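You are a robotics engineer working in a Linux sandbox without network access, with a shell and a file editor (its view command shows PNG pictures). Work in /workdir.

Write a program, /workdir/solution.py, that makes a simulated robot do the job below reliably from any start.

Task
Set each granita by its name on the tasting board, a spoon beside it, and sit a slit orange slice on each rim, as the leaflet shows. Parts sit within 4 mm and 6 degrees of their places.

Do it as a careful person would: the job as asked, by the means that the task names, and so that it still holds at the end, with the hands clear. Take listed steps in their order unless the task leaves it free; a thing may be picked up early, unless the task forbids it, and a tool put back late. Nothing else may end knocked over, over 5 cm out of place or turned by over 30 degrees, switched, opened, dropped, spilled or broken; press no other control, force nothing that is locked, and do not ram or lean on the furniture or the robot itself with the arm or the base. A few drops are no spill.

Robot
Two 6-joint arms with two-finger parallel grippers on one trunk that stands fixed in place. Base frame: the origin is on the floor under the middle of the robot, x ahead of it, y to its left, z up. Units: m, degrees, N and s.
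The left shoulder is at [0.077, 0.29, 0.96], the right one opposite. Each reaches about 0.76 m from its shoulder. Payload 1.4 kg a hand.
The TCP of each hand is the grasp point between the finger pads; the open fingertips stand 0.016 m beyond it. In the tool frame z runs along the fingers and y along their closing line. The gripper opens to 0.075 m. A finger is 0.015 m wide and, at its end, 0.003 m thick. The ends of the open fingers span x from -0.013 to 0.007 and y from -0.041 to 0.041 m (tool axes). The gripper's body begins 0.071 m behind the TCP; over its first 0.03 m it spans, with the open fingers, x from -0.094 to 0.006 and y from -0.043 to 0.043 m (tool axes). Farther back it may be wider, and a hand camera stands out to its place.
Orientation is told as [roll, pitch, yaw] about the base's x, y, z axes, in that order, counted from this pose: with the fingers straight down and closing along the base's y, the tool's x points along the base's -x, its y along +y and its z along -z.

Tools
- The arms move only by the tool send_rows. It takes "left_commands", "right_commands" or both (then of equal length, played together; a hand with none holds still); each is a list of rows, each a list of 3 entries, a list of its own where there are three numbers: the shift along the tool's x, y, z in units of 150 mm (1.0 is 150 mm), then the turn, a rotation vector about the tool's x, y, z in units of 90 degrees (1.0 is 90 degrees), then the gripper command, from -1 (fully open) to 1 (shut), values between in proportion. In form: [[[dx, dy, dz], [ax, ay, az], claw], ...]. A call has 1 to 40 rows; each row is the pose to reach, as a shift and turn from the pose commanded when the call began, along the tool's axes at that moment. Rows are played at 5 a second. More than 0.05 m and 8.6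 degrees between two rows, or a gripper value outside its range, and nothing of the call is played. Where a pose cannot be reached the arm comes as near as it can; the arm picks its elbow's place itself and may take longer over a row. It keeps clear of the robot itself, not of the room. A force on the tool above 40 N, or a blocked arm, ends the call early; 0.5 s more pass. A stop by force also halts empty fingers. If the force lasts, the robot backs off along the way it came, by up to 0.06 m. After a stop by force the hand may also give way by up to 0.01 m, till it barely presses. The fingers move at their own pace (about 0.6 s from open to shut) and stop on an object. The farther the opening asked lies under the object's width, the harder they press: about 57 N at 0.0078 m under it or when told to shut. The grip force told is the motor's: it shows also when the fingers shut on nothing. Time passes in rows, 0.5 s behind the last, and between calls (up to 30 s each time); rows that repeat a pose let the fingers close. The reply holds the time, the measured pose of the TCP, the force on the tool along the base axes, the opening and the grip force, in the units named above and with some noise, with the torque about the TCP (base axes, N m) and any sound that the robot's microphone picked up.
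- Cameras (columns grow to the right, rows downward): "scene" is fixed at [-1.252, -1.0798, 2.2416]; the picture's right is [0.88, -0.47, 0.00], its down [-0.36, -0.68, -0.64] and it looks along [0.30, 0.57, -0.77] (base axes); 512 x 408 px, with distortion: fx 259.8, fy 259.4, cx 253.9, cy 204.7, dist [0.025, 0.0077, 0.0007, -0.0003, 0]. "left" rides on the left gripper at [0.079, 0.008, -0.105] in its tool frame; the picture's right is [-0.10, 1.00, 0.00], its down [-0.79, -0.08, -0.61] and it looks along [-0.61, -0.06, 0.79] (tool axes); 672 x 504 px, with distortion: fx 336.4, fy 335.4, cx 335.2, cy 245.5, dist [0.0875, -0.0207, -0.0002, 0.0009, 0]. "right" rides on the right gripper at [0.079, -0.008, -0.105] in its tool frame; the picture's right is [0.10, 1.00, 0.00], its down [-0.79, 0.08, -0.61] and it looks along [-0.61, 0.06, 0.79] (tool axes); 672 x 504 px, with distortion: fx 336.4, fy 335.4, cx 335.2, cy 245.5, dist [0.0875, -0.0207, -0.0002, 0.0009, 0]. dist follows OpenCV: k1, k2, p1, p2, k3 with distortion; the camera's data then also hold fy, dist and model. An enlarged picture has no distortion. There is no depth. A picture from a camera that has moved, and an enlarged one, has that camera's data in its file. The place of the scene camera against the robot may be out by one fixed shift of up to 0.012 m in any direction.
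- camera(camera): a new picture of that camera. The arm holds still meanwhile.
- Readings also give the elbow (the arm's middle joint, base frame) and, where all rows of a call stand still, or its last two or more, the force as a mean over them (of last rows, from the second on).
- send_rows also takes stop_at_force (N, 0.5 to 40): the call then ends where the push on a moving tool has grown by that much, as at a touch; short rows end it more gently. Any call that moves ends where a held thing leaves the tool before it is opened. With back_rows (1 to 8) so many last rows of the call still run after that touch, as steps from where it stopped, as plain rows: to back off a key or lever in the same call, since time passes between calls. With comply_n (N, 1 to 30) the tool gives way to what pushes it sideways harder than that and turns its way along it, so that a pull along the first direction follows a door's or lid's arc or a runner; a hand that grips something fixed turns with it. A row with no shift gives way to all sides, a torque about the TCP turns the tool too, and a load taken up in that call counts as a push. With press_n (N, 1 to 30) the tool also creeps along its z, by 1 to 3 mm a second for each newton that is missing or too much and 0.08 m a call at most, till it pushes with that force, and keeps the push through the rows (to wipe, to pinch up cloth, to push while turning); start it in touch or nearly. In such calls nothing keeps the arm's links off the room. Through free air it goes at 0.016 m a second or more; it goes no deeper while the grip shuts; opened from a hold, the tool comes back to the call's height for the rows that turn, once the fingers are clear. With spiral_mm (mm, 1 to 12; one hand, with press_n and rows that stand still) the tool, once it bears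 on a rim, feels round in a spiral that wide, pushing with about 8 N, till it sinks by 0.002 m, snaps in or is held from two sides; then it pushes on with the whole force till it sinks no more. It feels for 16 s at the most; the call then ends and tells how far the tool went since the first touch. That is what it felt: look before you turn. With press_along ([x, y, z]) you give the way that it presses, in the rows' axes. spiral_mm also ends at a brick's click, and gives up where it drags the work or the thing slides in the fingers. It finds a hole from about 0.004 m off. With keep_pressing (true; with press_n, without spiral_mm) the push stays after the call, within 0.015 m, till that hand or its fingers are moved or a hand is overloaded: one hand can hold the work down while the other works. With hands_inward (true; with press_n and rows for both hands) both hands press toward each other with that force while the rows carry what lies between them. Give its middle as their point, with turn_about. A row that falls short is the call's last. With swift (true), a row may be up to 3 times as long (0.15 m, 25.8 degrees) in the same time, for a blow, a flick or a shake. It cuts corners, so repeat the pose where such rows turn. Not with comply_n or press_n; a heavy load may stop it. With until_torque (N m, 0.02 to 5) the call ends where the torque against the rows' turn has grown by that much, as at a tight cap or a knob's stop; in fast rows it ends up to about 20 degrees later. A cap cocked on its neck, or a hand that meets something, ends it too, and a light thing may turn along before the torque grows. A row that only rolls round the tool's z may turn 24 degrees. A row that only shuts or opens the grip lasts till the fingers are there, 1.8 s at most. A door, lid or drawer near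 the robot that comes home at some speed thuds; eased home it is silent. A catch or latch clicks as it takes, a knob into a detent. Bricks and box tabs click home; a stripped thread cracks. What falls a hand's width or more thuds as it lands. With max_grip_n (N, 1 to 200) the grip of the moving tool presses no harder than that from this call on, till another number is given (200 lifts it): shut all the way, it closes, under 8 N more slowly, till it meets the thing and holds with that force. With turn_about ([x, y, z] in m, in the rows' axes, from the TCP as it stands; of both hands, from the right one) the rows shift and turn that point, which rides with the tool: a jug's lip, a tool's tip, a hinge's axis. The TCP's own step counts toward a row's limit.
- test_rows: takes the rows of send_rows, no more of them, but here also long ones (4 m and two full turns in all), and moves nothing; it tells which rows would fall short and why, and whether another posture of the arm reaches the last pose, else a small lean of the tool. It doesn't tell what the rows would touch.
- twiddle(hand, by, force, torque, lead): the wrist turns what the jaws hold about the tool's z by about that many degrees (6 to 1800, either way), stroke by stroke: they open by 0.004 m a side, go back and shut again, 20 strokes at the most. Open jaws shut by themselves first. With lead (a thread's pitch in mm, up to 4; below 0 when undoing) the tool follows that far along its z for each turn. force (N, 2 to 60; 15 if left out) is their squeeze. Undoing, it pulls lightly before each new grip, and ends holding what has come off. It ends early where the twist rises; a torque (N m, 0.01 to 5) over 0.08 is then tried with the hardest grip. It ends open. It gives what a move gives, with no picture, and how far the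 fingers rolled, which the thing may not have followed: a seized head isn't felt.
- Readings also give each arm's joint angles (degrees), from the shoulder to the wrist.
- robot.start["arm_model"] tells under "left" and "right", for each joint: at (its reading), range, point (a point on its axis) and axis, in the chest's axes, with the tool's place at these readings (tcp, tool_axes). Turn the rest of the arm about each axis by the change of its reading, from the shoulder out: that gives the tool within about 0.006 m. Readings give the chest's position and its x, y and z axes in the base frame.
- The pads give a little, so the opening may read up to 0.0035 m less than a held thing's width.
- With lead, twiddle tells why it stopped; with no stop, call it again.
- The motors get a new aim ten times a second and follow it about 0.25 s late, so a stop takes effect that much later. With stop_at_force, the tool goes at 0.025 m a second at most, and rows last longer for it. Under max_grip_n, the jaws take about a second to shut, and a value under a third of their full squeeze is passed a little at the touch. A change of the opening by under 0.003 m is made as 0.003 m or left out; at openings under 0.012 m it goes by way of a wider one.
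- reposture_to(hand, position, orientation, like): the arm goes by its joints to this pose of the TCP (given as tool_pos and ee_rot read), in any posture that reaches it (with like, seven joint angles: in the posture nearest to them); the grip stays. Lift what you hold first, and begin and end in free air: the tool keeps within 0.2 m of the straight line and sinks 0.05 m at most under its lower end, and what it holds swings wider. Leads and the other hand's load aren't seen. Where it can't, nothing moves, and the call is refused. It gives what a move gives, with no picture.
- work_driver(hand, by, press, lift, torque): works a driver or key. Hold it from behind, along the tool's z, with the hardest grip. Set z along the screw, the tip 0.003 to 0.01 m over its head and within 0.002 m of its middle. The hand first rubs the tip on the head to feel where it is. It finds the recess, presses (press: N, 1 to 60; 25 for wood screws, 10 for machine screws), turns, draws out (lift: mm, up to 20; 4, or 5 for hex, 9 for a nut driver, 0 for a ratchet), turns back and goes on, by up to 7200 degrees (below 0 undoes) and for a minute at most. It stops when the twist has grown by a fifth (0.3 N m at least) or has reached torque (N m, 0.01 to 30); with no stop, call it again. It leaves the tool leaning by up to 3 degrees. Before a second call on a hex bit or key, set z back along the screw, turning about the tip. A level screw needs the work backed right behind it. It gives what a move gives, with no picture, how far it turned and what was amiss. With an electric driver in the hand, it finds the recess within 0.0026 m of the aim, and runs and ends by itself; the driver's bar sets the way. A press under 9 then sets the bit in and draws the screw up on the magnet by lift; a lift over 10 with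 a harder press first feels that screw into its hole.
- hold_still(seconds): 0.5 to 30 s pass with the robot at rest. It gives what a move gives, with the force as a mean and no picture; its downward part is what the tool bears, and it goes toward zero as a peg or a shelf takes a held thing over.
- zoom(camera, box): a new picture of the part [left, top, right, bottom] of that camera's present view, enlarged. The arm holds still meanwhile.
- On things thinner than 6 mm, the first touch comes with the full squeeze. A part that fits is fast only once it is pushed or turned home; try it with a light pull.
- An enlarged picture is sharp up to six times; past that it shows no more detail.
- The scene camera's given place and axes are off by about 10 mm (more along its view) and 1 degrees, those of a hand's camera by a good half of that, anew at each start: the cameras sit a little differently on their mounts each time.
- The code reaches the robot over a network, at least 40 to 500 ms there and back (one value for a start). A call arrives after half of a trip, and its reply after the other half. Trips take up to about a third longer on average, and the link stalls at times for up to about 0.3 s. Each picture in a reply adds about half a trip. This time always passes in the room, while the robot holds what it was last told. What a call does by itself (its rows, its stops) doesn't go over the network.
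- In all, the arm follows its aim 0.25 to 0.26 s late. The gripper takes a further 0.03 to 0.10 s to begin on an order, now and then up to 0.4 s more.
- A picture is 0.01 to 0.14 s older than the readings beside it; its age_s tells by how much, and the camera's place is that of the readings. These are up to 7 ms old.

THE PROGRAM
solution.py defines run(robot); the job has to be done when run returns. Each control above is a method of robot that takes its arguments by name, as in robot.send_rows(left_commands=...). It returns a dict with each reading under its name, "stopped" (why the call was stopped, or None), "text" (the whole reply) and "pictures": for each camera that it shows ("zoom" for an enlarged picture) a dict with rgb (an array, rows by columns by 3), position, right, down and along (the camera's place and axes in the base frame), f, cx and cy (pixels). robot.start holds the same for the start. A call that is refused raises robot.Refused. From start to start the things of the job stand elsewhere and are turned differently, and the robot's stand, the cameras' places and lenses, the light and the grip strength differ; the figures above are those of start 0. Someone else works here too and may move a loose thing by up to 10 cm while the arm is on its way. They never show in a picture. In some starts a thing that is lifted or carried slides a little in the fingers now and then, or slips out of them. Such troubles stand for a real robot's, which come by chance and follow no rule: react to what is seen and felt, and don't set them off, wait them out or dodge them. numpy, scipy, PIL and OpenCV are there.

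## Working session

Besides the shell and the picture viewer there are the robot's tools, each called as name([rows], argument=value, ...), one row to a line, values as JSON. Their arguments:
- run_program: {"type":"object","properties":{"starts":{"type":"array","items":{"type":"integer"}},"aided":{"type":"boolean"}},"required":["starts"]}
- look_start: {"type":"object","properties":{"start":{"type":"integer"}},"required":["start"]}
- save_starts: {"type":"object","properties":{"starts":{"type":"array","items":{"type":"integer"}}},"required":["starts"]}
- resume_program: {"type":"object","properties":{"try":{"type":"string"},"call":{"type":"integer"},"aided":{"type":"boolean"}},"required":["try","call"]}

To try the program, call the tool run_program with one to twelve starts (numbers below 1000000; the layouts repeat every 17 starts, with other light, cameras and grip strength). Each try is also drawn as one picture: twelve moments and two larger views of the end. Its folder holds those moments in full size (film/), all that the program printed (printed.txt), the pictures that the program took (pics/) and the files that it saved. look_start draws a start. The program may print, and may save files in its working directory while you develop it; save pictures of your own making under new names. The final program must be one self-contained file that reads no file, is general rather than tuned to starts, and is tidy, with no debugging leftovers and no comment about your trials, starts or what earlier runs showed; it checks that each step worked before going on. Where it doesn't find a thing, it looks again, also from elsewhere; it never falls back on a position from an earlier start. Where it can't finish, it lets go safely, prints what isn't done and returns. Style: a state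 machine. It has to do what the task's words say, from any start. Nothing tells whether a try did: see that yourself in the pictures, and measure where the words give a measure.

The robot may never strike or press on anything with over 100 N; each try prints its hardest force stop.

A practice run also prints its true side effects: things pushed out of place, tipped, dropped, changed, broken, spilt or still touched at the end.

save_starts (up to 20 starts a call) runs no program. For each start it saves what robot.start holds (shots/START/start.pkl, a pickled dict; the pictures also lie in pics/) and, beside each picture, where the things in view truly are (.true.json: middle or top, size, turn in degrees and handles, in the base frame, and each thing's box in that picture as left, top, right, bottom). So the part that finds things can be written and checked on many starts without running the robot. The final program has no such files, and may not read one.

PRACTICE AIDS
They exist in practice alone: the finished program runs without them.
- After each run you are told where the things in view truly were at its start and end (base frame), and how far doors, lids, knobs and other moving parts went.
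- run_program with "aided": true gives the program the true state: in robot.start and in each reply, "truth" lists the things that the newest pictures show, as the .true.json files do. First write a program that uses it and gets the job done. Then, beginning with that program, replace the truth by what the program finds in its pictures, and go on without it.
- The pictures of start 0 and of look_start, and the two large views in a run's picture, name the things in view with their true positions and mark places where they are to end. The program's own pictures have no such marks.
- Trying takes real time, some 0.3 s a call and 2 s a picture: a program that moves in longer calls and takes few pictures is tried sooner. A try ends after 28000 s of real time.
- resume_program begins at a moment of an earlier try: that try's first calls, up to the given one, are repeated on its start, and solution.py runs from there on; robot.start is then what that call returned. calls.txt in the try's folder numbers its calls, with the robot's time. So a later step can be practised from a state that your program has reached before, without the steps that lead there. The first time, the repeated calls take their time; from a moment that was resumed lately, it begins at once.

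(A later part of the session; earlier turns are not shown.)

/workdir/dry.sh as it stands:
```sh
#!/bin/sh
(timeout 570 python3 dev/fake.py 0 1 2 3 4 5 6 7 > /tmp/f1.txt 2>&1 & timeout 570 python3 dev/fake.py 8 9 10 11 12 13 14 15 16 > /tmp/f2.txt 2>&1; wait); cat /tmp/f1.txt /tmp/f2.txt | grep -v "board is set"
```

```bash
cd /workdir && cat src/90_job.py
```

```text
# ---------------------------------------------------------------- the job

STEPS = ("spoon", "glass", "slice")    # in the leaflet's order
TOLERANCE = np.array([4.0, 6.0])       # mm, degrees
SWINGS = (0, *range(15, 71, 5))        # where on a rim a slice may be hung at first
PATIENCE = 24                          # setbacks before giving up


def aligned(kind, pose, like):
    """Of the poses in which a thing looks the same, the one that is nearest to another."""
    turned = pose @ (rz(np.arange(0, 360, 0.25)) if kind == "glass" else GRIPS[kind].turns)
    return turned[np.linalg.norm(gap(like, turned)[:, 3:], axis=1).argmin()]


def misfit(pose, place):
    """The shares of the tolerance that a pose uses up, in position and in angle."""
    miss = gap(np.eye(4), inv(place.pose) @ aligned(place.kind, pose, place.pose))
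    miss[5] *= 0.7 if place.kind == "slice" else 1    # the slit has to follow the wall's slope
    return np.linalg.norm(miss.reshape(2, 3), axis=1) / TOLERANCE


class Job(Hands):
    """A state machine: each state does one step, checks it and returns the next state."""

    def __init__(self, robot):
        super().__init__(robot)
        self.refused = robot.Refused
        self.places, self.names, self.done = [], {}, {}
        self.confirmed = set()                            # (glass, step) once a glass was seen to stand still in a step
        self.overshoot = collections.defaultdict(float)   # by how much spoons have slid on in each slot
        self.thing = self.place = self.origin = self.end = self.hint = None
        self.setbacks = 0   # in all
        self.stumbles = 0   # setbacks since the last grasp
        self.attempts = 0   # grasps since something was last ticked off
        self.searches = 0   # fruitless looks round since then
        self.nudges = 0     # pushes and turns since the last grasp

    def run(self):
        state = self.survey
        while state:
            try:
                state = state()
            except (Setback, self.refused) as setback:
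                print("Setback:", setback)
                self.setbacks, self.stumbles = self.setbacks + 1, self.stumbles + 1
                if state == self.finish:
                    state = self.report
                else:
                    state = self.recover if self.setbacks < (PATIENCE if self.places else 4) else self.finish

    # ------------------------------------------------------------ states

    def survey(self):
        """Find the board, calibrate on it and read which granita goes where."""
        views = self.find_board(8 * self.setbacks)
        flavours = read_names(self.board.pose, views)
        if flavours is None:
            raise Setback("the names on the board could not be read")
        for k, flavour in enumerate(flavours):
            recess = Place("glass", self.board, recess_pose(k), flavour)
            for place in (Place("spoon", self.board, slot_pose(k)), recess, Place("slice", recess, ON_RIM, swings=SWINGS)):
                self.places.append(place)
                self.names[place] = f"the {flavour} {place.kind}"
        return self.take_stock

    def take_stock(self):
        """Look over the table afresh for everything that is not yet in its place."""
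        former = [thing for thing in self.things if thing not in self.done.values()]
        views = self.look_round(self.hint) if self.hint is not None else []
        views += self.scan(60 * bool(self.things or self.searches))
        if self.board_has_moved(views):
            self.done.clear()
        self.things, self.hint = list(self.done.values()), None
        self.identify(views)
        for thing in former:
            self.admit([(LIKELY[thing.kind][0], thing)])
        if self.lacks("glass"):
            self.identify(self.scan(60))
        return self.choose

    def choose(self):
        """Pick the next move of the leaflet's earliest unfinished step."""
        wanting = [place for place in self.places if place not in self.done]
        if not wanting:
            return self.review
        if self.attempts > 12 or self.searches > 4:
            return self.finish
        kind = min((place.kind for place in wanting), key=STEPS.index)
        places = [place for place in wanting if place.kind == kind]
        loose = [thing for thing in self.every(kind) if thing not in self.done.values()]
        for self.thing, self.place in itertools.product(loose, places):
            if self.sits(self.thing.pose) or self.on_rim():
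                return self.check
        for berths in ([], self.berths(kind, loose)) if loose else ():
            choice = next_move(self.arms, loose, places, berths, self.obstacles(), self.whim)
            if choice:
                self.thing, self.place, arm = choice
                self.confirm_neighbours(arm)
                self.measure(self.thing, arm)
                return self.pick
        for self.thing, self.place in itertools.product(loose, places):
            if kind == "slice" and self.place.blockers([self.thing]):
                return self.turn
        self.searches += 1
        return self.take_stock

    def pick(self):
        """Take hold of the chosen thing with a grip that also suits its place."""
        thing, grips, others = self.thing, GRIPS[self.thing.kind], self.obstacles(self.thing)
        costs = grip_costs(self.arm, grips, thing.pose @ grips.turns, others)
        costs += (self.place.costs(self.arm, others) + self.whim(thing))[:, None]
        self.attempts, self.stumbles, self.nudges = self.attempts + 1, 0, 0
        if not np.isfinite(costs.min()):
            return self.choose
        grip, turn = np.unravel_index(costs.argmin(), costs.shape)
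        thing.pose = thing.pose @ grips.turns[turn]
        self.origin = spot_of(thing)
        self.grasp(self.arm, thing, grips.poses[grip], grips.force)
        return self.lift

    def lift(self):
        """Raise the thing clear of what it is on, and measure how it sits in the fingers."""
        arm, thing, grips = self.arm, self.thing, GRIPS[self.thing.kind]
        arm.weight, arm.load_at = grips.weight, move(thing.middle(self.hold))
        start = arm.tool() @ self.hold
        if not self.stumbles or distance(carry(start, hull(thing.kind)), self.obstacles(thing)).min() < 8:
            for share in (0.3, 0.6, 1) if thing.kind == "slice" else (1,):
                self.steer(shift(0, 0, share * grips.lift) @ start, (1.5, 1.5, 2.5) if share < 1 else (3, 3, 3), tries=3)
        if thing.kind != "slice" or not arm.holds():
            self.look_in_hand()
        return self.transfer

    def transfer(self):
        """Carry the thing to just above its place."""
        arm, thing, grips = self.arm, self.thing, GRIPS[self.thing.kind]
        ends, costs = self.place.ends()
        q = arm.solve(self.leaned(np.array([ends, shift(0, 0, grips.lift) @ ends])) @ inv(self.hold)).reshape(2, -1, 6)
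        room = clearance(arm, q[0], grips.opening, self.obstacles(thing))
        costs = np.add.outer(costs, 2 * np.abs(LEANS)).ravel() + unsteadiness(arm, q).max(axis=0) + 3 * np.exp(-room / 2)
        if costs.min() > 50:
            raise Setback(f"a {thing.kind} cannot be set down the way it is held")
        self.end = ends[costs.argmin() // len(LEANS)]
        self.travel(arm, q[1, costs.argmin()], 14, thing, load=carry(self.hold, hull(thing.kind)), level=thing.kind == "glass")
        return self.put

    def put(self):
        """Sight the thing against its place, lower it home and let go."""
        lower = {"spoon": self.lay, "glass": self.seat, "slice": self.hang}[self.thing.kind]
        lower(self.end @ shift(-self.overshoot[self.place], 0, 0), self.place.support)
        self.thing.pose = self.end
        self.let_go()
        return self.check

    def push(self):
        """Slide a slice along the rim to its place, which also squares it up."""
        glass, swing = self.place.support, self.swing()
        stages = glass.pose @ rz(np.linspace(swing + RUN_UP, 0, 4))
        costs = np.array([grip_costs(arm, PUSHES, stages, self.obstacles(self.done[glass], self.thing)).max(axis=1)
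                          + 2 * (arm is not self.arm) for arm in self.arms])
        costs += self.chance.uniform(0, self.nudges / 2, costs.shape)
        if swing < -2.5 or costs.min() > 20:
            return self.turn
        further = shift(0, 0.3 * swing * MM * (self.nudges > 0 and swing < 10), 0)    # the last push fell short
        self.nudges += 1
        arm, push = np.unravel_index(costs.argmin(), costs.shape)
        self.slide(self.arms[arm], self.done[glass], further @ PUSHES.poses[push], swing)
        self.thing.pose = self.place.pose
        return self.check

    def turn(self):
        """Turn a glass in its recess, to bring its slice round to where it can be pushed or taken."""
        glass, grips = self.done[self.place.support], GRIPS["glass"]
        others, angle = self.obstacles(glass, self.thing), np.clip(wrap(14 + 2 * self.nudges - self.swing()), -70, 70)
        costs = np.max([[grip_costs(arm, grips, glass.pose @ grips.turns @ rz(part),
                                    others + [Thing("garnish", swung(self.thing.pose, glass.pose, part))])
                         + 2 * (arm is not self.arm) + self.whim(glass)[:, None] for arm in self.arms]
                        for part in np.linspace(0, angle, 4)], axis=0)
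        self.nudges, self.attempts = self.nudges + 1, self.attempts + 1
        if not np.isfinite(costs.min()):
            return self.choose
        arm, grip, turn = np.unravel_index(costs.argmin(), costs.shape)
        self.grasp(self.arms[arm], glass, grips.turns[turn] @ grips.poses[grip], 10)
        self.orbit(self.arm.tool(), glass.pose, 0, angle)
        self.thing.pose = swung(self.thing.pose, glass.pose, angle)
        self.let_go()
        return self.check

    def check(self):
        """Measure the thing, and tick it off if it sits at its own place."""
        self.measure(self.thing)
        if self.sits(self.thing.pose):
            self.done[self.place], self.thing.pose = self.thing, self.place.pose
            self.attempts = self.searches = self.nudges = 0
            return self.choose
        if self.thing.kind == "spoon" and self.place in self.places:
            beyond = carry(inv(self.place.pose), self.thing.middle())[0]
            self.overshoot[self.place] = np.clip(self.overshoot[self.place] + 0.6 * beyond, -0.003, 0.003)
        return self.push if self.on_rim() else self.choose

    def review(self):
        """Look at everything once more, in case later work has disturbed it."""
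        for k in range(0, len(self.places), 3):
            spoon, glass, slice_ = setting = [self.done[place] for place in self.places[k:k + 3]]
            sides = [(55, bearing(spoon.pose[:3, 0]) + turn) for turn in (20, -15)]
            views = list(self.close_ups(self.nearer_arm(glass.middle()), [glass, spoon, slice_], 0.27, sides))
            for place, thing in zip(self.places[k:], setting):
                for view in views * (thing is slice_):
                    self.anchor(glass, view)
                pose, fit = locate_at_rest(thing, views)
                if fit.match < MATCH[thing.kind] or misfit(pose, place).max() > 0.9:
                    if not self.inspect(thing) or misfit(thing.pose, place).max() > 0.95:
                        del self.done[place]
        self.setbacks += 1
        return self.choose if len(self.done) < len(self.places) and self.setbacks < PATIENCE else self.finish

    def recover(self):
        """After a setback: go on with what is still held, or put it back; else clear the hand and look again."""
        if not self.places:
            return self.survey
        for arm in filter(Arm.astray, self.arms):
            arm.reposture(arm.joints())
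        if self.held and self.held is self.thing and self.arm.holds() and self.stumbles < 4:
            self.place = self.place if self.stumbles < 3 else self.origin
            return self.lift
        if self.held:
            self.hint = self.held.middle(self.arm.tool() @ self.hold) * [1, 1, 0] + BOARD_TOP * UP
        self.clear_hand()
        return self.choose if self.hint is None and self.stumbles < 2 and self.things else self.take_stock

    def finish(self):
        if self.places:
            self.clear_hand()
            self.travel(self.arm, parked(self.arm))
        return self.report

    def report(self):
        missing = [self.names[place] for place in self.places if place not in self.done] if self.places else ["everything"]
        print("Not done: " + ", ".join(missing) if missing else "The tasting board is set.")

    # ------------------------------------------------------------ helpers of the states

    def measure(self, thing, arm=None):
        if not self.inspect(thing, arm):
            self.hint = thing.middle()
            raise Setback(f"a {thing.kind} is not where it was expected")

    def confirm_neighbours(self, arm):
        """Make sure that the loose glasses near the coming move still stand where they were seen."""
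        way = np.linspace(self.thing.middle(), self.place.middle(), 8)
        for glass in self.every("glass"):
            if (glass is not self.thing and glass not in self.done.values() and (glass, self.thing.kind) not in self.confirmed
                    and np.linalg.norm(way - glass.middle(), axis=1).min() < 0.25):
                self.measure(glass, arm if np.linalg.norm(glass.middle() - shoulder(arm.hand)) < 0.75 else None)
                self.confirmed.add((glass, self.thing.kind))

    def sits(self, pose):
        """Whether the thing in question is at its own place in this pose; the more tries, the less margin is kept."""
        allowed = (0.62 if self.thing.kind == "slice" else 0.72) + 0.04 * (self.attempts + self.nudges)
        return (self.place in self.places and self.place.flavour == self.thing.flavour
                and misfit(pose, self.place).max() < min(0.95, allowed))

    def swing(self):
        """How many degrees round the glass the slice in question is short of its place."""
        return bearing(-carry(inv(self.place.support.pose), self.thing.middle()))

    def on_rim(self):
        """Whether the thing in question is a slice on its glass's rim, and pushing it home is still worth trying."""
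        perch = swung(self.place.pose, self.place.support.pose, self.swing())
        return (self.place.support.kind == "glass" and self.nudges < 7 and not lies_flat(self.thing)
                and np.linalg.norm(gap(perch, self.thing.pose)[:3]) < 6)

    def berths(self, kind, loose):
        """Spots where a thing can be set down to be gripped anew, besides the free places of its kind."""
        rests = self.every("rest")
        if kind == "spoon":
            across = [shift(x * MM, 0, 0.015) @ rz(90) for x in range(-60, 61, 30)]
            along = [shift(0, -0.0065, 0.006) @ rz(yaw) for yaw in (-20, 20, 160, 200)]
            flat = [spot_of(thing) for thing in loose if thing.pose[2, 3] < TABLE + 0.004]
            return ([Place(kind, rest, local) for rest in rests for local in across + along]
                    + [Place(kind, spot.support, spot.local @ rz(yaw)) for spot in flat for yaw in range(60, 360, 60)])
        if kind == "glass":
            return [Place(kind, rest, shift(x * MM, -0.0065, 0.005)) for rest in rests for x in (-45, 45)]
        return [Place(kind, rail, on_rail(along)) for rail in self.every("rail") for along in (-55, 0, 55)]

    def whim(self, thing):
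        """Random costs for the grips, so that a thing that keeps failing is not taken the same way again."""
        return self.chance.uniform(0, 0.7 * max(0, self.attempts - 2), len(GRIPS[thing.kind].costs))


def run(robot):
    Job(robot).run()
```

```bash
cd /workdir && cat src/80_cell.py src/85_hands.py
```

```text
# ---------------------------------------------------------------- looking round the table

# How far a thing may seem to be from where it is known to be, by what the arms' calibration leaves (mm, degrees).
STRAY = collections.defaultdict(lambda: np.repeat([2.5, 0.3], 3), spoon=np.repeat([1.6, 0.25], 3),
                                board=np.repeat([3.5, 0.5], 3), slice=[0.1, 0.1, 1.6, 0.25, 0.25, 0.25])
# The share of its outline that is found if a thing is there, and the scores that make a find possible and sure.
MATCH = {"spoon": 0.5, "glass": 0.48, "slice": 0.42, "rail": 0.5, "rest": 0.5, "board": 0.55}
LIKELY = {"glass": (0.28, 0.4), "rail": (0.4, 0.53), "rest": (0.4, 0.5), "spoon": (0.33, 0.48), "slice": (0.3, 0.55)}
COUNT = {"glass": 4, "rail": 1, "rest": 1, "spoon": 4, "slice": 4}


class Cell:
    """The two arms and what is known of the table."""

    def __init__(self, robot):
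        self.arms = [Arm(robot, hand) for hand in SIDE]
        self.arms[0].partner, self.arms[1].partner = self.arms[::-1]
        self.lenses = {arm: robot.start["pictures"][arm.hand] for arm in self.arms}
        self.board, self.things, self.arm = None, [], None
        self.chance = np.random.default_rng(0)

    def every(self, kind):
        return [thing for thing in self.things if thing.kind == kind]

    def lacks(self, kind):
        return len(self.every(kind)) < COUNT[kind]

    def perch(self, pose):
        """The rail or glass on which a slice in some pose hangs, or None."""
        return next((thing for thing in self.every("glass") + self.every("rail")
                     if pose[2, 1] > 0.7 and distance(pose[:3, 3], [thing], 0) < 8), None)

    def obstacles(self, *but):
        fixed = [Thing("robot", np.eye(4)), self.board, Thing("backdrop", self.board.pose)]
        return fixed + [thing for thing in self.things if thing not in but]

    def nearer_arm(self, point):
        return min(self.arms, key=lambda arm: np.linalg.norm(point - shoulder(arm.hand)) - 0.04 * (arm is self.arm))

    def go(self, arm, q, room=22, but=None, **carrying):
        arm.sweep(route(arm, q, self.obstacles(but) + limbs(arm.partner), room, **carrying), 26 if carrying else 36)
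        arm.trim = np.eye(4)

    def park(self, arm):
        if np.abs(arm.joints() - parked(arm)).max() > 5:
            self.go(arm, parked(arm))
        if arm.shaken:
            arm.reposture(parked(arm))

    def travel(self, arm, *goal, **carrying):
        """Make an arm the working one and take it to a posture, once the other one is out of the way."""
        self.park(arm.partner)
        self.arm = arm
        self.go(arm, *goal, **carrying)

    def look(self, points=None, arm=None):
        """A view from where a hand is, enlarged on some points if they are given."""
        arm, box = arm or self.arm, None
        if points is not None:
            whole, rays = self.lenses[arm], carry(inv(arm.tool() @ arm.mount), points)
            size = np.array(whole["rgb"].shape[1::-1])
            uv = np.clip(lens(whole, rays), 0, size)
            half = size / 2 * max(1 / 6, whole["f"] * MM / rays[:, 2].mean() / 5.5, *(np.ptp(uv, axis=0) + 50) / size)
            if half[0] < 0.36 * size[0]:
                centre = np.clip((uv.min(axis=0) + uv.max(axis=0)) / 2, half, size - half)
                box = np.r_[centre - half, centre + half].astype(int).tolist()
        view = View(arm, arm.picture(box)).mask_robot()
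        return view.mask([carry(self.arm.tool(), piece) for piece in hand_pieces(self.arm.width) if arm is not self.arm])

    def look_at(self, thing, *more, arm=None):
        """An enlarged view of a thing, without what stands in front of it."""
        view = self.look(np.vstack([carry(one.pose, hull(one.kind)) for one in (thing, *more)]), arm)
        eye, middle = view.camera()[:3, 3], thing.middle()
        return view.mask([carry(other.pose, hull(other.kind)) for other in self.every("glass") + self.every("slice")
                          if np.linalg.norm(other.middle() - eye) < np.linalg.norm(middle - eye)
                          and distance(middle, [other], 0) > 15 and other not in more])

    def face(self, arm, point, *wishes, **limits):
        """Bring an arm's camera to bear on a point; False if it cannot."""
        q = viewpoint(arm, point, self.obstacles(), *wishes, **limits)
        if q is not None:
            self.travel(arm, q)
        return q is not None

    def post_watch(self, point, axis, elevation):
        """Have the idle arm look at a point along a level axis, well clear of the working one; False if it cannot."""
        headings = bearing(axis) + np.array([0, 180]) + self.chance.uniform(-10, 10)
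        q = viewpoint(self.arm.partner, point, self.obstacles() + limbs(self.arm), 0.36, elevation, headings,
                      room=50, squints=(0, 25, -25))
        if q is not None:
            self.go(self.arm.partner, q, 35)
        return q is not None

    def anchor(self, thing, view):
        """Trim a view and its arm's pose by where the view shows a thing, if it shows enough of it."""
        if thing is self.board:
            view.mask([carry(glass.pose, hull("glass")) for glass in self.every("glass")])
        pose, fit = locate(EDGES[thing.kind], thing.pose, [view], STRAY[thing.kind])
        if fit.match > MATCH[thing.kind] - 0.15 and fit.seen > 0.1:
            view.trim = view.arm.trim = thing.pose @ inv(pose) @ view.trim
        elif fit.seen > 0.22:
            raise Setback(f"the {thing.kind} is not where it was seen")

    def close_ups(self, arm, things, reach, sides):
        """Enlarged views of some things from those sides (elevation, heading) that the arm gets to.

        The views are trimmed by the glass or board that the first thing is on.
        """
        middle, perch = things[0].middle(), things[0].kind == "slice" and self.perch(things[0].pose)
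        on_glass = perch in self.every("glass")
        for side in sides:
            if self.face(arm, middle, reach, *side):
                if not on_glass and (np.abs(carry(inv(self.board.pose), middle)) < BOARD_CORNERS[2] * MM + UP).all():
                    self.anchor(self.board, self.look())
                view = self.look_at(*things)
                if on_glass:
                    self.anchor(perch, view)
                yield view

    def inspect(self, thing, arm=None):
        """Measure a thing's pose from close by and two sides; False if it is not there."""
        arm, views = arm or self.nearer_arm(thing.middle()), []
        ahead = bearing(thing.middle() - shoulder(arm.hand))
        angles = [(58, ahead + 22), (32, ahead - 22)] if thing.kind == "glass" else [(65, ahead + 30), (45, ahead - 30)]
        if thing.kind == "slice" and not lies_flat(thing):
            angles = [(high, ahead + wrap(2 * (bearing(thing.pose[:3, axis]) - ahead)) / 2) for high, axis in ((65, 0), (35, 2))]
        angles.append((self.chance.uniform(40, 70), ahead + self.chance.uniform(-45, 45)))
        for view in self.close_ups(arm, [thing], 0.23, angles):
            views.append(view)
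            if len(views) > 1:
                pose, fit = locate_at_rest(thing, views)
                if fit.match > MATCH[thing.kind] and fit.seen > 0.3:
                    if thing.kind == "slice" and self.perch(pose) in self.every("rail"):
                        pose[2, 3] += np.clip(TABLE + on_rail(0)[2, 3] - pose[2, 3], -0.004, 0.004)
                    thing.pose, thing.flavour = pose, thing.flavour and (flavour_at(pose, views) or thing.flavour)
                    return True
        return False

    def find_board(self, lift):
        """Sweep the room with each hand's camera, then look at the board from many postures to calibrate."""
        views = {arm: [] for arm in self.arms}
        for arm in self.arms:
            arm.reposture(parked(arm))
        for self.arm in self.arms:
            for swing in (20, -10, -35):
                self.arm.sweep(np.linspace(self.arm.joints(), [SIDE[self.arm.hand] * swing, 15, 66 - lift, 78, 0, 0], 8), 36)
                views[self.arm].append(self.look().mask_robot(14))
            self.arm.sweep(np.linspace(self.arm.joints(), parked(self.arm), 8), 36)
        sweeps = sum(views.values(), [])
        rough = spot_board(sweeps)
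        if rough is None:
            raise Setback("the tasting board was not found")
        self.board = Thing("board", rough)
        for arm in self.arms:
            s, ahead = SIDE[arm.hand], bearing(rough[:3, 1])
            for x, y, reach, elevation, heading, roll in (
                    (30, 0, 0.42, 50, -20, 15), (140, 0, 0.3, 50, 0, 0), (140, -30, 0.32, 28, 5, 0),
                    (20, -20, 0.3, 35, -25, 0), (-60, -30, 0.32, 35, -20, 0), (60, -30, 0.3, 40, 15, -25),
                    (80, -90, 0.3, 70, None, -80), (80, -90, 0.3, 70, None, 80)):
                if self.face(arm, carry(rough, [-s * x * MM, y * MM, 0]), reach, elevation,
                             None if heading is None else ahead + s * heading, s * roll, floor=SKYLINE + 0.015):
                    views[arm].append(self.look())
            fit_mount(arm, views[arm])
        close = [view for pair in itertools.zip_longest(*views.values()) for view in pair if view and view not in sweeps]
        self.board.pose, matched = calibrate(self.arms, close, rough)
        if any(sum(view.arm is arm for view in matched) < 5 for arm in self.arms):
            raise Setback("the arms could not be calibrated on the board")
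        for arm in self.arms:
            arm.jaws(0.016)
        return matched

    def scan(self, jitter):
        """Views of the table round the board, shifted by up to jitter mm."""
        views = []
        for arm in sorted(self.arms, key=lambda arm: arm is not self.arm):
            for x, y in ((100, -20), (-150, -170), (0, -190), (200, -200), (380, -170), (460, -30), (380, 160)):
                dx, dy, de = self.chance.uniform(-jitter, jitter, 3)
                spot = carry(self.board.pose, [(dx - SIDE[arm.hand] * x) * MM, (y + dy) * MM, 0])
                if self.face(arm, spot, 0.32, 68 + de / 5, floor=SKYLINE + 0.015):
                    views.append(self.look())
        return views

    def look_round(self, spot):
        """Views of one spot from three sides."""
        arm = self.nearer_arm(spot)
        ahead = bearing(spot - shoulder(arm.hand)) + self.chance.uniform(-10, 10)
        return [self.look() for turn, elevation in ((35, 58), (0, 75), (-35, 58))
                if self.face(arm, spot, 0.27, elevation, ahead + turn, floor=SKYLINE + 0.015)]

    def board_has_moved(self, views):
        """Check the board's pose in some views, and follow it if it has been moved."""
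        def fitted(guess, spread):
            return locate(board_edges, guess, witnesses(views, guess[:3, 3]), spread)

        rough = spot_board(views) if fitted(self.board.pose, STRAY["board"])[1].match < MATCH["board"] else None
        if rough is not None:
            self.board.pose = fitted(rough, [5, 5, 0.01, 0.01, 0.01, 1])[0]
        return rough is not None

    def admit(self, finds):
        """Add finds to the things known while any of their kind is lacking; doubtful ones get a closer look."""
        doubts = 0
        for score, thing in finds:
            possible, sure = LIKELY[thing.kind]
            known = self.every(thing.kind)
            if not self.lacks(thing.kind) or score < possible or doubts > 3:
                break
            if any(same(thing, other) for other in known) or thing.kind == "glass" and not thing.flavour:
                continue
            doubts += score < sure
            self.things.append(thing)
            if score < sure and (not self.inspect(thing) or any(same(thing, other) for other in known)):
                self.things.remove(thing)

    def identify(self, views):
        """Find whatever of the job's things is not known, in some views and in more of the spoon rest."""
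        centre = carry(self.board.pose, [0, -0.2, 0])
        for kind, radius in (("glass", 0.75), ("rail", 0.45), ("rest", 0.45), ("spoon", 0.6)):
            if self.lacks(kind):
                if kind == "spoon":
                    views = views + [view for rest in self.every("rest") for view in self.look_round(rest.middle())]
                self.admit(discover(kind, views, self.obstacles(), centre, radius))
        for support in self.every("rail") + self.every("glass"):
            if self.lacks("slice"):
                self.admit(slices_on(support, views))
        if self.lacks("slice"):
            self.admit(discover_slices(views, self.obstacles()))


def parked(arm):
    return np.array([SIDE[arm.hand] * 30, -20, 100, 75, 0, 0])


def lies_flat(thing):
    return abs(thing.pose[2, 2]) > 0.7


def same(thing, other):
    return np.linalg.norm(thing.middle() - other.middle()) < 0.012 or bool(thing.flavour) and thing.flavour == other.flavour


# ---------------------------------------------------------------- handling things

# How far a thing may sit off in the fingers if it has not slid, in its own axes (mm, degrees).
IN_HAND = {"spoon": [0.8, 0.5, 1, 2, 3, 1], "glass": [2, 1, 1.5, 2, 2, 0.01], "slice": [3.5, 3.5, 0.5, 0.5, 1, 4]}
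LEANS = np.outer([0, 1.5, 3, 4.5, 6, 8], [1, -1]).ravel()[1:]    # degrees by which a held thing may be pitched to gain reach


class Hands(Cell):
    """Taking hold of a thing, steering it and letting it go."""

    def __init__(self, robot):
        super().__init__(robot)
        self.held, self.hold = None, None    # the thing between the fingers, and its pose in the tool's axes

    def widest(self, arm, thing, tool):
        """How far the fingers can open round a thing without crowding others."""
        openings = GRIPS[thing.kind].opening + np.array([6, 4, 2, 0]) * MM
        rooms = np.array([clearance(arm, arm.solve(tool[None]), opening, self.obstacles(thing))[0] for opening in openings])
        return openings[-1] if thing.kind == "glass" else openings[np.argmax(rooms >= min(2, rooms[-1] - 0.2))]

    def edge(self, tool, far, within=(3.5, 0.9, 4), tries=7):
        """Move the open fingers to so far from a grip, keeping them centred: within mm along, across and above the thing."""
        axes = np.eye(4)
        axes[:3, 1], axes[:3, 2] = tool[:3, 1], backed_off(tool, 1)[:3, 3] - tool[:3, 3]
        axes[:3, 0] = np.cross(axes[:3, 1], axes[:3, 2])
        self.arm.glide(backed_off(tool, far))
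        self.arm.settle(backed_off(tool, far), within, axes=axes, tries=tries)

    def reach_for(self, arm, thing, grip, opening, within):
        """Bring an arm's open fingers to a pose on a thing, after a last look at it on the way in."""
        tool, far = thing.pose @ grip, GRIPS[thing.kind].approach
        arm.jaws(opening)
        self.travel(arm, arm.solve(backed_off(tool, far)))
        self.edge(tool, 0.8 * far, (4, 2, 5))
        mark = self.perch(thing.pose) if thing.kind == "slice" and self.perch(thing.pose) in self.every("glass") else thing
        self.anchor(mark, self.look_at(mark))
        self.edge(tool, 0.4 * far)
        self.edge(tool, 0, within)
        if gap(tool, arm.tool())[2] > 2.5 + within[2]:
            self.edge(arm.tool(), 0.6 * far, tries=2)
            raise Setback(f"the fingers do not get down to a {thing.kind}")

    def grasp(self, arm, thing, grip, force):
        """Close an arm's fingers on a thing, which centres it and squares it up between them."""
        self.reach_for(arm, thing, grip, self.widest(arm, thing, thing.pose @ grip), (2, 0.8, 1))
        miss = gap(np.eye(4), inv(arm.tool()) @ thing.pose @ grip)
        self.held, self.hold = thing, twist(miss * [1, 0, 1, 0, 1, 0]) @ inv(grip)
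        arm.grip(force)
        if not arm.holds():
            raise Setback(f"the fingers missed a {thing.kind}")

    def orbit(self, tool, axis, start, stop):
        """Take the hand round an upright axis, between two angles that count from a tool pose."""
        self.arm.sweep(self.arm.solve(swung(tool, axis, np.linspace(start, stop, 20)[1:])), 14)

    def slide(self, arm, glass, push, swing):
        """Push a slice that hangs so many degrees short of its place along the rim, till the fingers are at a pose on the glass."""
        tool, start = glass.pose @ push, max(swing, 0) + RUN_UP
        self.reach_for(arm, glass, rz(start) @ push, PUSHES.opening, (3, 1.5, 2))
        self.orbit(tool, glass.pose, start, 10)
        arm.settle(swung(tool, glass.pose, 8), (1.5, 1.5, 1.5), axes=glass.pose, tries=4)
        for _ in range(5):
            if gap(arm.tool(), tool)[:3] @ glass.pose[:3, 1] > 0.7:
                arm.settle(tool, (3, 0.6, 3), axes=glass.pose, tries=1)
        arm.glide(move(0.004 * (UP - glass.pose[:3, 1])) @ arm.tool())
        arm.glide(move(0.025 * UP - 0.006 * glass.pose[:3, 1]) @ arm.tool())

    def leaned(self, poses, point=np.eye(4)):
        """Poses of a frame on the held thing, pitched about the fingers' closing line by each of the leans."""
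        axis = (self.hold @ point)[1, :3]
        return poses[..., None, :, :] @ np.array([twist([0, 0, 0, *(lean * axis)]) for lean in LEANS])

    def steer(self, pose, within=None, point=np.eye(4), **options):
        """Move the held thing until a frame on it is at a pose, within so many mm, or in one go if none are given."""
        arm, poses = self.arm, self.leaned(pose, point)
        tools = poses @ inv(self.hold @ point)
        best = np.argmin(2 * np.maximum(0, [3, 3, 7, 3, 3, 3] - arm.spare(arm.solve(tools))).sum(axis=1) + np.abs(LEANS))
        arm.glide(tools[best], learn=0.6 if within else 0)
        if within:
            arm.settle(poses[best], within, point=self.hold @ point, **options)
        self.held.pose = arm.tool() @ self.hold

    def look_in_hand(self, *more):
        """Measure how the thing sits in the fingers; returns the view, with the thing left out of account."""
        arm, thing = self.arm, self.held
        thing.pose = arm.tool() @ self.hold
        if not arm.holds():
            raise Setback(f"a {thing.kind} has left the fingers")
        view = self.look_at(thing, *more)
        fits = [locate(EDGES[thing.kind], arm.tool() @ self.hold, [view], np.multiply(IN_HAND[thing.kind], slack))
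                for slack in (1, 4)]
        pose, fit = fits[int(fits[1][1].match > fits[0][1].match + 0.06)]
        if fit.match < MATCH[thing.kind] - 0.22 and fit.seen > 0.3:
            raise Setback(f"a {thing.kind} is not seen in the fingers")
        thing.pose, self.hold = pose, inv(arm.tool()) @ pose
        return view.mask([carry(pose, hull(thing.kind))] * (thing.kind != "spoon"))

    def watch(self, support, spread):
        """Measure the held slice against its support with the idle arm's camera."""
        view = self.look_at(support, self.held, arm=self.arm.partner)
        self.anchor(support, view)
        pose, fit = locate(slice_edges, self.held.pose, [view], spread)
        if fit.match < MATCH["slice"] - 0.08:
            raise Setback("a slice is not seen in the fingers")
        self.held.pose, self.hold = pose, inv(self.arm.tool()) @ pose

    def sight(self, end, support, height):
        """Hold the thing so high over its end, as the hand's camera sees it and its support."""
        for _ in range(3):
            self.steer(shift(0, 0, height) @ end, (2.5, 2.5, 3))
            if support.kind in EDGES:
                self.anchor(support, self.look_in_hand(support))
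            else:
                self.look_in_hand()
            if np.abs(gap(self.arm.tool() @ self.hold, shift(0, 0, height) @ end)[:3]).max() < 5:
                break

    def lay(self, end, support):
        self.sight(end, support, 0.014)
        self.steer(shift(0, 0, 0.005) @ end, (1.1, 0.8, 1.8), axes=end)
        self.steer(shift(0, 0, 0.0005) @ end)

    def seat(self, end, support):
        """The recess is barely wider than the foot, so its near edge is dipped in and drawn to the wall first."""
        toe, dip = shift(-FOOT_RADIUS * MM, 0, 0), ry(-6)
        self.sight(end, support, 0.017)
        self.steer(end @ toe @ shift(0.003, 0, 0.008) @ dip, (1.2, 0.5, 1.5), toe, axes=end)
        self.steer(end @ toe @ shift(0.003, 0, 0.001) @ dip, (1.5, 0.6, 1.0), toe, axes=end, tries=5)
        self.steer(end @ toe @ shift(-0.002, 0, 0.001) @ dip, (1.6, 1.0, 1.2), toe, axes=end, tries=3)
        self.arm.weight /= 3
        self.steer(end @ toe @ shift(-0.002, 0, 0), point=toe)

    def hang(self, end, support):
        """Lower the slit over a rim or blade in stages. The hand sees the slice edge on, so the other arm watches."""
        arm, slice_, support = self.arm, self.held, self.perch(end) or support
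        slice_.pose = arm.tool() @ self.hold
        watched = support.kind in EDGES
        if watched:
            self.anchor(support, self.look_at(support))
            watched = self.post_watch(end[:3, 3] + 0.01 * UP, end[:3, 2], 28)

        def miss(goal, spread):
            slice_.pose = arm.tool() @ self.hold
            if watched:
                self.watch(support, spread)
            return gap(np.eye(4), inv(goal) @ slice_.pose)

        for _ in range(4):
            miss(end, IN_HAND["slice"])
            for height, within, tries in ((23, (0.7, 1.5, 1.2), 7), (13, (1.5, 2, 2), 2), (4, (1.5, 1.5, 1.5), 3)):
                goal = shift(0, 0, height * MM) @ end
                self.steer(goal, within, axes=end, tries=tries)
                aside, above = miss(goal, [1.5, 2.5, 0.2, 0.2, 0.2, 0.3])[:2]
                if abs(aside) > 2.8 or above > 4.5:
                    self.steer(shift(0, 0, (28 - height - above) * MM) @ slice_.pose, (4, 4, 5), tries=2)
                    break
            else:
                return self.steer(shift(0, 0, 0.0005 + 0.5 * max(above, 0) * MM) @ end)
        raise Setback("a slice does not go onto the rim")

    def let_go(self):
        arm, thing, far = self.arm, self.held, GRIPS[self.held.kind].approach
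        arm.weight, self.held, self.hold = 0.0, None, None
        arm.jaws(self.widest(arm, thing, arm.tool()), 3)
        arm.sag = np.clip(arm.sag, -0.3, 0.1)
        self.edge(arm.tool(), 0.4 * far, tries=2)
        arm.glide(backed_off(arm.tool(), 0.6 * far))

    def clear_hand(self):
        """If the fingers hold something, lower it till it is nearly down; then open them."""
        if self.held:
            drops = shift(0, 0, -np.arange(0, 0.2, 0.002)) @ self.arm.tool()
            q = self.arm.solve(drops)
            room = clearance(self.arm, q, self.arm.width, self.obstacles(self.held), carry(self.hold, hull(self.held.kind)))
            try:
                if self.arm.holds():
                    self.arm.glide(drops[np.argmax((room < 0) | (self.arm.spare(q).min(axis=1) < 1))])
            finally:
                self.held.pose = self.arm.tool() @ self.hold
                self.let_go()
```

```bash
cd /workdir && cat src/60_locate.py
```

```text
# ---------------------------------------------------------------- finding things

MIDDLE = {"spoon": 0.005, "glass": 0.06, "slice": 0.0, "rail": 0.015, "rest": 0.01, "board": 0.0}   # height of a thing's middle
# How far a thing may be from where it is expected, in its own axes (mm, degrees).
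AT_REST = {"spoon": [4, 4, 3, 4, 4, 3], "glass": [4, 4, 2.5, 2.5, 2.5, 0.01], "slice": [3, 3, 4, 8, 8, 3],
           "rail": [4, 4, 1, 0.3, 0.3, 3], "rest": [4, 4, 1, 0.3, 0.3, 3]}
FLAVOURS = {"passion fruit": (175, 153, 74), "raspberry": (135, 46, 60), "mint": (95, 135, 87), "coffee": (76, 54, 41)}


class Thing:
    def __init__(self, kind, pose, flavour=None):
        self.kind, self.pose, self.flavour = kind, pose, flavour

    def middle(self, pose=None):
        return carry(self.pose if pose is None else pose, MIDDLE[self.kind] * UP)


def locate(shape, guess, views, spread, wobble=0.15, **search):
    """Refine a thing's pose from several pictures; spread is in its own axes, in mm and degrees."""
    eyes = {view: (k, inv(view.camera())) for k, view in enumerate(views)}

    def place(x, view):
        k, eye = eyes[view]
        return twist([0, 0, 0, x[6 + 2 * k], x[7 + 2 * k], 0]) @ eye @ guess @ twist(x)

    fit = snap(shape, place, views, np.r_[spread, np.full(2 * len(views), wobble if views[1:] else 1e-3)], **search)
    return guess @ twist(fit.x), fit


def locate_at_rest(thing, views, wobble=0.15):
    """Fit a thing that nothing holds. A slice that is nearly upright hangs plumb."""
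    guess, spread = thing.pose, np.array(AT_REST[thing.kind], float)
    if thing.kind == "slice" and guess[2, 1] > 0.96:
        guess, spread[3] = guess @ rx(np.degrees(np.arctan2(guess[2, 2], guess[2, 1]))), 0.1
    return locate(EDGES[thing.kind], guess, views, spread, wobble)


def witnesses(views, point, count=4):
    """The nearest views that show a point and most of what is round it, from well above."""
    near = point + circle(25, 0, 8)[:, 0]
    lines = {view: view.camera()[:3, 3] - point for view in views if view.at(near)[1].mean() > 0.7}
    ranked = sorted(lines, key=lambda view: np.linalg.norm(lines[view]))
    return [view for view in ranked if np.linalg.norm(lines[view]) < 0.62 and unit(lines[view])[2] > 0.35][:count]


def grain(rgb):
    """The direction of a picture's edges as doubled angles, in vectors that are longer the clearer the edge is."""
    dx, dy = (cv2.Sobel(np.sqrt(rgb + 5), -1, *axes) / 8 for axes in ((1, 0), (0, 1)))
    field = np.dstack([np.sum(dy * dy - dx * dx, axis=2), np.sum(-2 * dx * dy, axis=2)])
    return cv2.GaussianBlur(field / (np.sum(dx * dx + dy * dy, axis=2, keepdims=True) + 0.05), (0, 0), 0.8)


def pattern(lines):
    """The grain that strokes would give, weighted so that no one direction outvotes the others."""
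    angle = np.radians(bearing(lines[:, 1] - lines[:, 0]))
    weight = np.sum(np.cos(angle - angle[:, None]) ** 12, axis=1) ** -0.8
    return np.c_[np.cos(2 * angle), np.sin(2 * angle)] * (weight / weight.sum())[:, None]


def evidence(kind, pose, views):
    """How well the pictures' grain follows a thing's outline, where 0 is chance and 1 is perfect."""
    total = 0.0
    for view in views:
        T = inv(view.camera()) @ pose
        rays = carry(T, np.vstack([lines for _, lines in EDGES[kind](inv(T)[:3, 3])]))
        uv = lens(view.picture, rays)
        total += np.sum((sample(view.grain, uv[:, 0]) * pattern(uv))[view.shows(rays[:, 0])])
    return total / (len(views) + 0.3)


def warmth(rgb):
    """0 for the grey of steel or china, up to 1 for the colour of wood."""
    return np.float32(np.interp(orangeness(rgb), [0.06, 0.28], [0, 1]))


def sightings(view, search):
    """(score, pose) wherever the edges in a picture run along an outline that stands at some level."""
    x, y = view.camera()[:2, 3:] + [-0.45, 0.45]
    grid = floor_grid(x, y, search.level + search.outline[..., 2].mean(), search.step)
    cells = np.argwhere(view.at(grid[::10, ::10])[1]) * 10
    if len(cells) < 20:
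        return []
    grid = grid[cells[:, 0].min():cells[:, 0].max() + 10, cells[:, 1].min():cells[:, 1].max() + 10]
    rgb, shown = view.at(grid)
    field, warm, scores = grain(rgb) * shown[..., None], cv2.blur(warmth(rgb), (9, 9)), []
    for yaw in search.yaws:
        turned = carry(rz(yaw), search.outline)
        spots = np.round(turned[:, 0, 1::-1] / search.step).astype(int)
        size = np.abs(spots).max(axis=0)
        kernel = np.zeros((*(2 * size + 1), 2), np.float32)
        np.add.at(kernel, tuple((spots + size).T), pattern(turned))
        scores.append(sum(cv2.filter2D(field[..., k], -1, kernel[..., k], borderType=cv2.BORDER_CONSTANT) for k in (0, 1)))
        for spot in search.grey:
            scores[-1] -= 0.25 * np.roll(warm, -(carry(rz(yaw), spot)[1::-1] / search.step).astype(int), (0, 1))
    best, which = np.max(scores, axis=0), np.argmax(scores, axis=0)
    return [(best[cell], shift(*grid[cell][:2], search.level) @ rz(search.yaws[which[cell]]))
            for cell in summits(best, 8, 0.2)[:10]]


def flavour_at(pose, views):
    """The flavour whose colour a glass's heap has, or None."""
    heap = carry(pose, np.vstack([circle(r, z, 12)[:, 0] for r, z in ((5, 98), (9, 94), (12, 88))]))
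    seen = np.vstack([rgb[shown] for rgb, shown in (view.at(heap) for view in views)] + [[(1, 1, 1)]])
    ratios = np.log((np.median(seen, axis=0) + 2) / np.add(list(FLAVOURS.values()), 2))
    unlike = np.linalg.norm(np.c_[np.diff(ratios), ratios.mean(axis=1)] / [0.07, 0.11, 0.3], axis=1)
    return list(FLAVOURS)[unlike.argmin()] if unlike.min() < 6 else None


# Spread tells how far off a sighting may be, in mm and degrees; grey lists spots that have no colour.
Search = collections.namedtuple("Search", "outline level yaws step spread grey")
SEARCH = {
    "spoon": Search(spoon_edges(UP)[0][1], TABLE + 0.009, range(0, 360, 4), 0.0015, [4, 4, 7, 4, 6, 3], [(0.04, 0, 0.003)]),
    "glass": Search(circle(RIM_RADIUS, RIM_HEIGHT - 1, 100), TABLE + 0.005, [0], 0.0015, [5, 5, 8, 2, 2, 0.01], []),
    "rail": Search(rectangle(75, 22, 4), TABLE, range(0, 180, 3), 0.002, [3, 3, 1.5, 0.3, 0.3, 2], [(0, 0, 0.004)]),
    "rest": Search(rectangle(85, 53, 6), TABLE, range(0, 180, 3), 0.004, [4, 4, 1.5, 0.3, 0.3, 2], [(0, 0, 0.005)]),
}


def discover(kind, views, solids, centre, radius):
    """(evidence, thing) for the things of a kind that are seen in a circle, outside the solids; the surest first."""
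    search, found, tried = SEARCH[kind], [], []
    for score, guess in sorted((s for view in views for s in sightings(view, search)), key=lambda s: -s[0]):
        middle = Thing(kind, guess).middle()
        if (len(tried) > 28 or np.linalg.norm(middle - centre) > radius or distance(middle, solids) < -8
                or any(np.abs(gap(guess, T)).max() < 4.5 for T in tried)):
            continue
        tried.append(guess)
        near = witnesses(views, middle)
        for turn in (0, 180) if kind == "rest" else (0,):
            pose, fit = locate(EDGES[kind], guess @ rz(turn), near, search.spread, 0.25)
            if fit.seen > 0.4 and np.abs(fit.x[:6] / search.spread).max() < 5:
                warm = sum(warmth(view.at(carry(pose, spot))[0]) for view in near for spot in search.grey) / len(near)
                found.append(((evidence(kind, pose, near) + fit.match) / 2 - 0.25 * warm,
                              Thing(kind, pose, flavour_at(pose, near) if kind == "glass" else None)))
    return distinct(found, 0.015)


def distinct(found, apart):
    kept = []
    for match, thing in sorted(found, key=lambda find: -find[0]):
        if all(np.linalg.norm(thing.middle() - other.middle()) > apart for _, other in kept):
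            kept.append((match, thing))
    return kept


def peel_likeness(rgb):
    """How far small patches stand out in orange from what is round them, up to 1."""
    redness = (rgb[..., 0] - rgb[..., 1]) / (rgb[..., 0] + rgb[..., 1] + 12)
    tint = np.float32(np.maximum(orangeness(rgb) + redness, 0.12))
    tint -= cv2.morphologyEx(cv2.blur(tint, (5, 5)), cv2.MORPH_OPEN, np.ones((41, 41)))
    return np.float32(np.interp(tint, [0.08, 0.4], [0, 1]) * np.interp(yellowness(rgb), [0, 0.08], [0, 1]))


def disc_scores(poses, views):
    """How much more orange some slice-sized discs are within than round about, up to 1."""
    within = carry(poses, np.vstack([circle(14, 0, 16)[:, 0], circle(8, 0, 8)[:, 0]]))
    ring = carry(poses, circle(SLICE_RADIUS, 0, 16)[:, 0])
    scores = np.zeros(len(poses))
    for view in views:
        sight = view.camera()[:3, 3] - poses[:, None, :3, 3]
        outward = unit(np.cross(np.roll(ring, -1, axis=1) - np.roll(ring, 1, axis=1), sight))
        outward *= np.sign(np.sum(poses[:, None, :3, 2] * sight, axis=2, keepdims=True))
        scores += view.at(within, view.peel)[0].mean(axis=1) - view.at(ring + 0.004 * outward, view.peel)[0].mean(axis=1)
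    return scores / max(1, len(views))


def orient_slice(centre, views):
    """The likeliest pose of a slice near a point."""
    tilt, yaw = combinations((20, 45, 70, 90), range(0, 360, 10))
    turns = np.concatenate([np.eye(4)[None], rz(yaw) @ rx(tilt)])
    poses = (move(centre + np.transpose(combinations(*[(-3 * MM, 0, 3 * MM)] * 3)))[:, None] @ turns).reshape(-1, 4, 4)
    pose = poses[np.argmax(disc_scores(poses, views))]
    if abs(pose[2, 2]) > 0.5:
        turned = pose @ rz(np.arange(0, 360, 6))
        slit = carry(turned, strokes([(0, -5, 0), (0, -14, 0)], 1)[:, 0])
        pose = turned[np.argmin(sum(view.at(slit, view.peel)[0].mean(axis=1) for view in views))]
    return pose


def weigh_slice(guess, views):
    pose, fit = locate_at_rest(Thing("slice", guess), views, 0.25)
    return min(fit.match, disc_scores(pose[None], views)[0] + 0.2), Thing("slice", pose)


def slices_on(support, views):
    """(match, thing) for the slices that hang on a rail's blade or a glass's rim."""
    near = witnesses(views, support.middle())
    poses = support.pose @ (on_rail(np.arange(-70, 71)) if support.kind == "rail" else rz(np.arange(-180, 180, 1.5)) @ ON_RIM)
    return distinct([weigh_slice(poses[cell], near) for cell in summits(disc_scores(poses, near), 8, 0.2)], 0.012)


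def discover_slices(views, solids, step=0.004):
    """(match, thing) for the slices, found where the orange patches of several pictures meet in space."""
    levels = TABLE + np.array([2, 10, 19, 31, 45, 80, 97]) * MM
    grid = np.array([floor_grid((-0.1, 0.95), (-0.85, 0.85), level, step) for level in levels])
    orange, seen = 0.0, 0.0
    for view in views:
        value, shown = view.at(grid, cv2.dilate(view.peel, np.ones((5, 5))))
        orange, seen = orange + value * shown, seen + shown
    score = orange / (seen + 0.7)
    score[score > 0.1] *= distance(grid[score > 0.1], solids) > -3
    found = []
    for cell in summits(ndimage.gaussian_filter(score, (0, 0.8, 0.8)), 4, 0.3)[:24]:
        near = witnesses(views, grid[cell])
        if near[1:]:
            found.append(weigh_slice(orient_slice(grid[cell], near), near))
    return distinct(found, 0.012)


def read_names(board, views):
    """The flavour printed before each recess, told by the lettering's size, or None if it is unclear.

    PASSION FRUIT takes two lines; the others are as wide as they are long.
    """
    sizes = []
    for k in range(4):
        plate = board @ recess_pose(k) @ shift(0, -0.061, HOLLOW * MM)
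        grid = carry(plate, floor_grid((-0.039, 0.039), (-0.02, 0.02), 0, 0.0005))
        tones = [rgb.sum(axis=2) for rgb, shown in (view.at(grid) for view in witnesses(views, plate[:3, 3], 9)) if shown.all()]
        if len(tones) < 2:
            return None
        tone = np.median([tone / (ndimage.grey_closing(tone, 15) + 1) for tone in tones], axis=0)
        rows, columns = np.nonzero(tone < (1 + np.percentile(tone, 3)) / 2)
        sizes.append([np.ptp(np.percentile(spots, (3, 97))) for spots in (rows, columns)])
    heights, widths = np.transpose(sizes)
    order = np.argsort(np.where(heights == heights.max(), np.inf, widths))
    if heights.max() < 1.25 * np.sort(heights)[-2] or np.diff(widths[order[:3]]).min() < 4:
        return None
    return [sorted(FLAVOURS, key=len)[rank] for rank in np.argsort(order)]
```

```bash
cd /workdir && ./dry.sh
```

```text
Traceback (most recent call last):
  File "/workdir/dev/fake.py", line 58, in <module>
    t0=time.time();T=[Thing(*t) for t in LAY[st]];O=[];r=Fake(st);j=Job(r);r.arms={a.hand:a for a in j.arms};j.run()
                                                                                                             ~~~~~^^
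  File "/workdir/src/90_job.py", line 44, in run
    state = state()
  File "/workdir/src/90_job.py", line 168, in push
    self.slide(self.arms[arm], self.done[glass], further @ PUSHES.poses[push], swing)
    ~~~~~~~~~~^^^^^^^^^^^^^^^^^^^^^^^^^^^^^^^^^^^^^^^^^^^^^^^^^^^^^^^^^^^^^^^^^^^^^^^
TypeError: sl() missing 1 required positional argument: 'sw'
Traceback (most recent call last):
  File "/workdir/dev/fake.py", line 58, in <module>
    t0=time.time();T=[Thing(*t) for t in LAY[st]];O=[];r=Fake(st);j=Job(r);r.arms={a.hand:a for a in j.arms};j.run()
                                                                                                             ~~~~~^^
  File "/workdir/src/90_job.py", line 44, in run
    state = state()
  File "/workdir/src/90_job.py", line 168, in push
    self.slide(self.arms[arm], self.done[glass], further @ PUSHES.poses[push], swing)
    ~~~~~~~~~~^^^^^^^^^^^^^^^^^^^^^^^^^^^^^^^^^^^^^^^^^^^^^^^^^^^^^^^^^^^^^^^^^^^^^^^
TypeError: sl() missing 1 required positional argument: 'sw'
```

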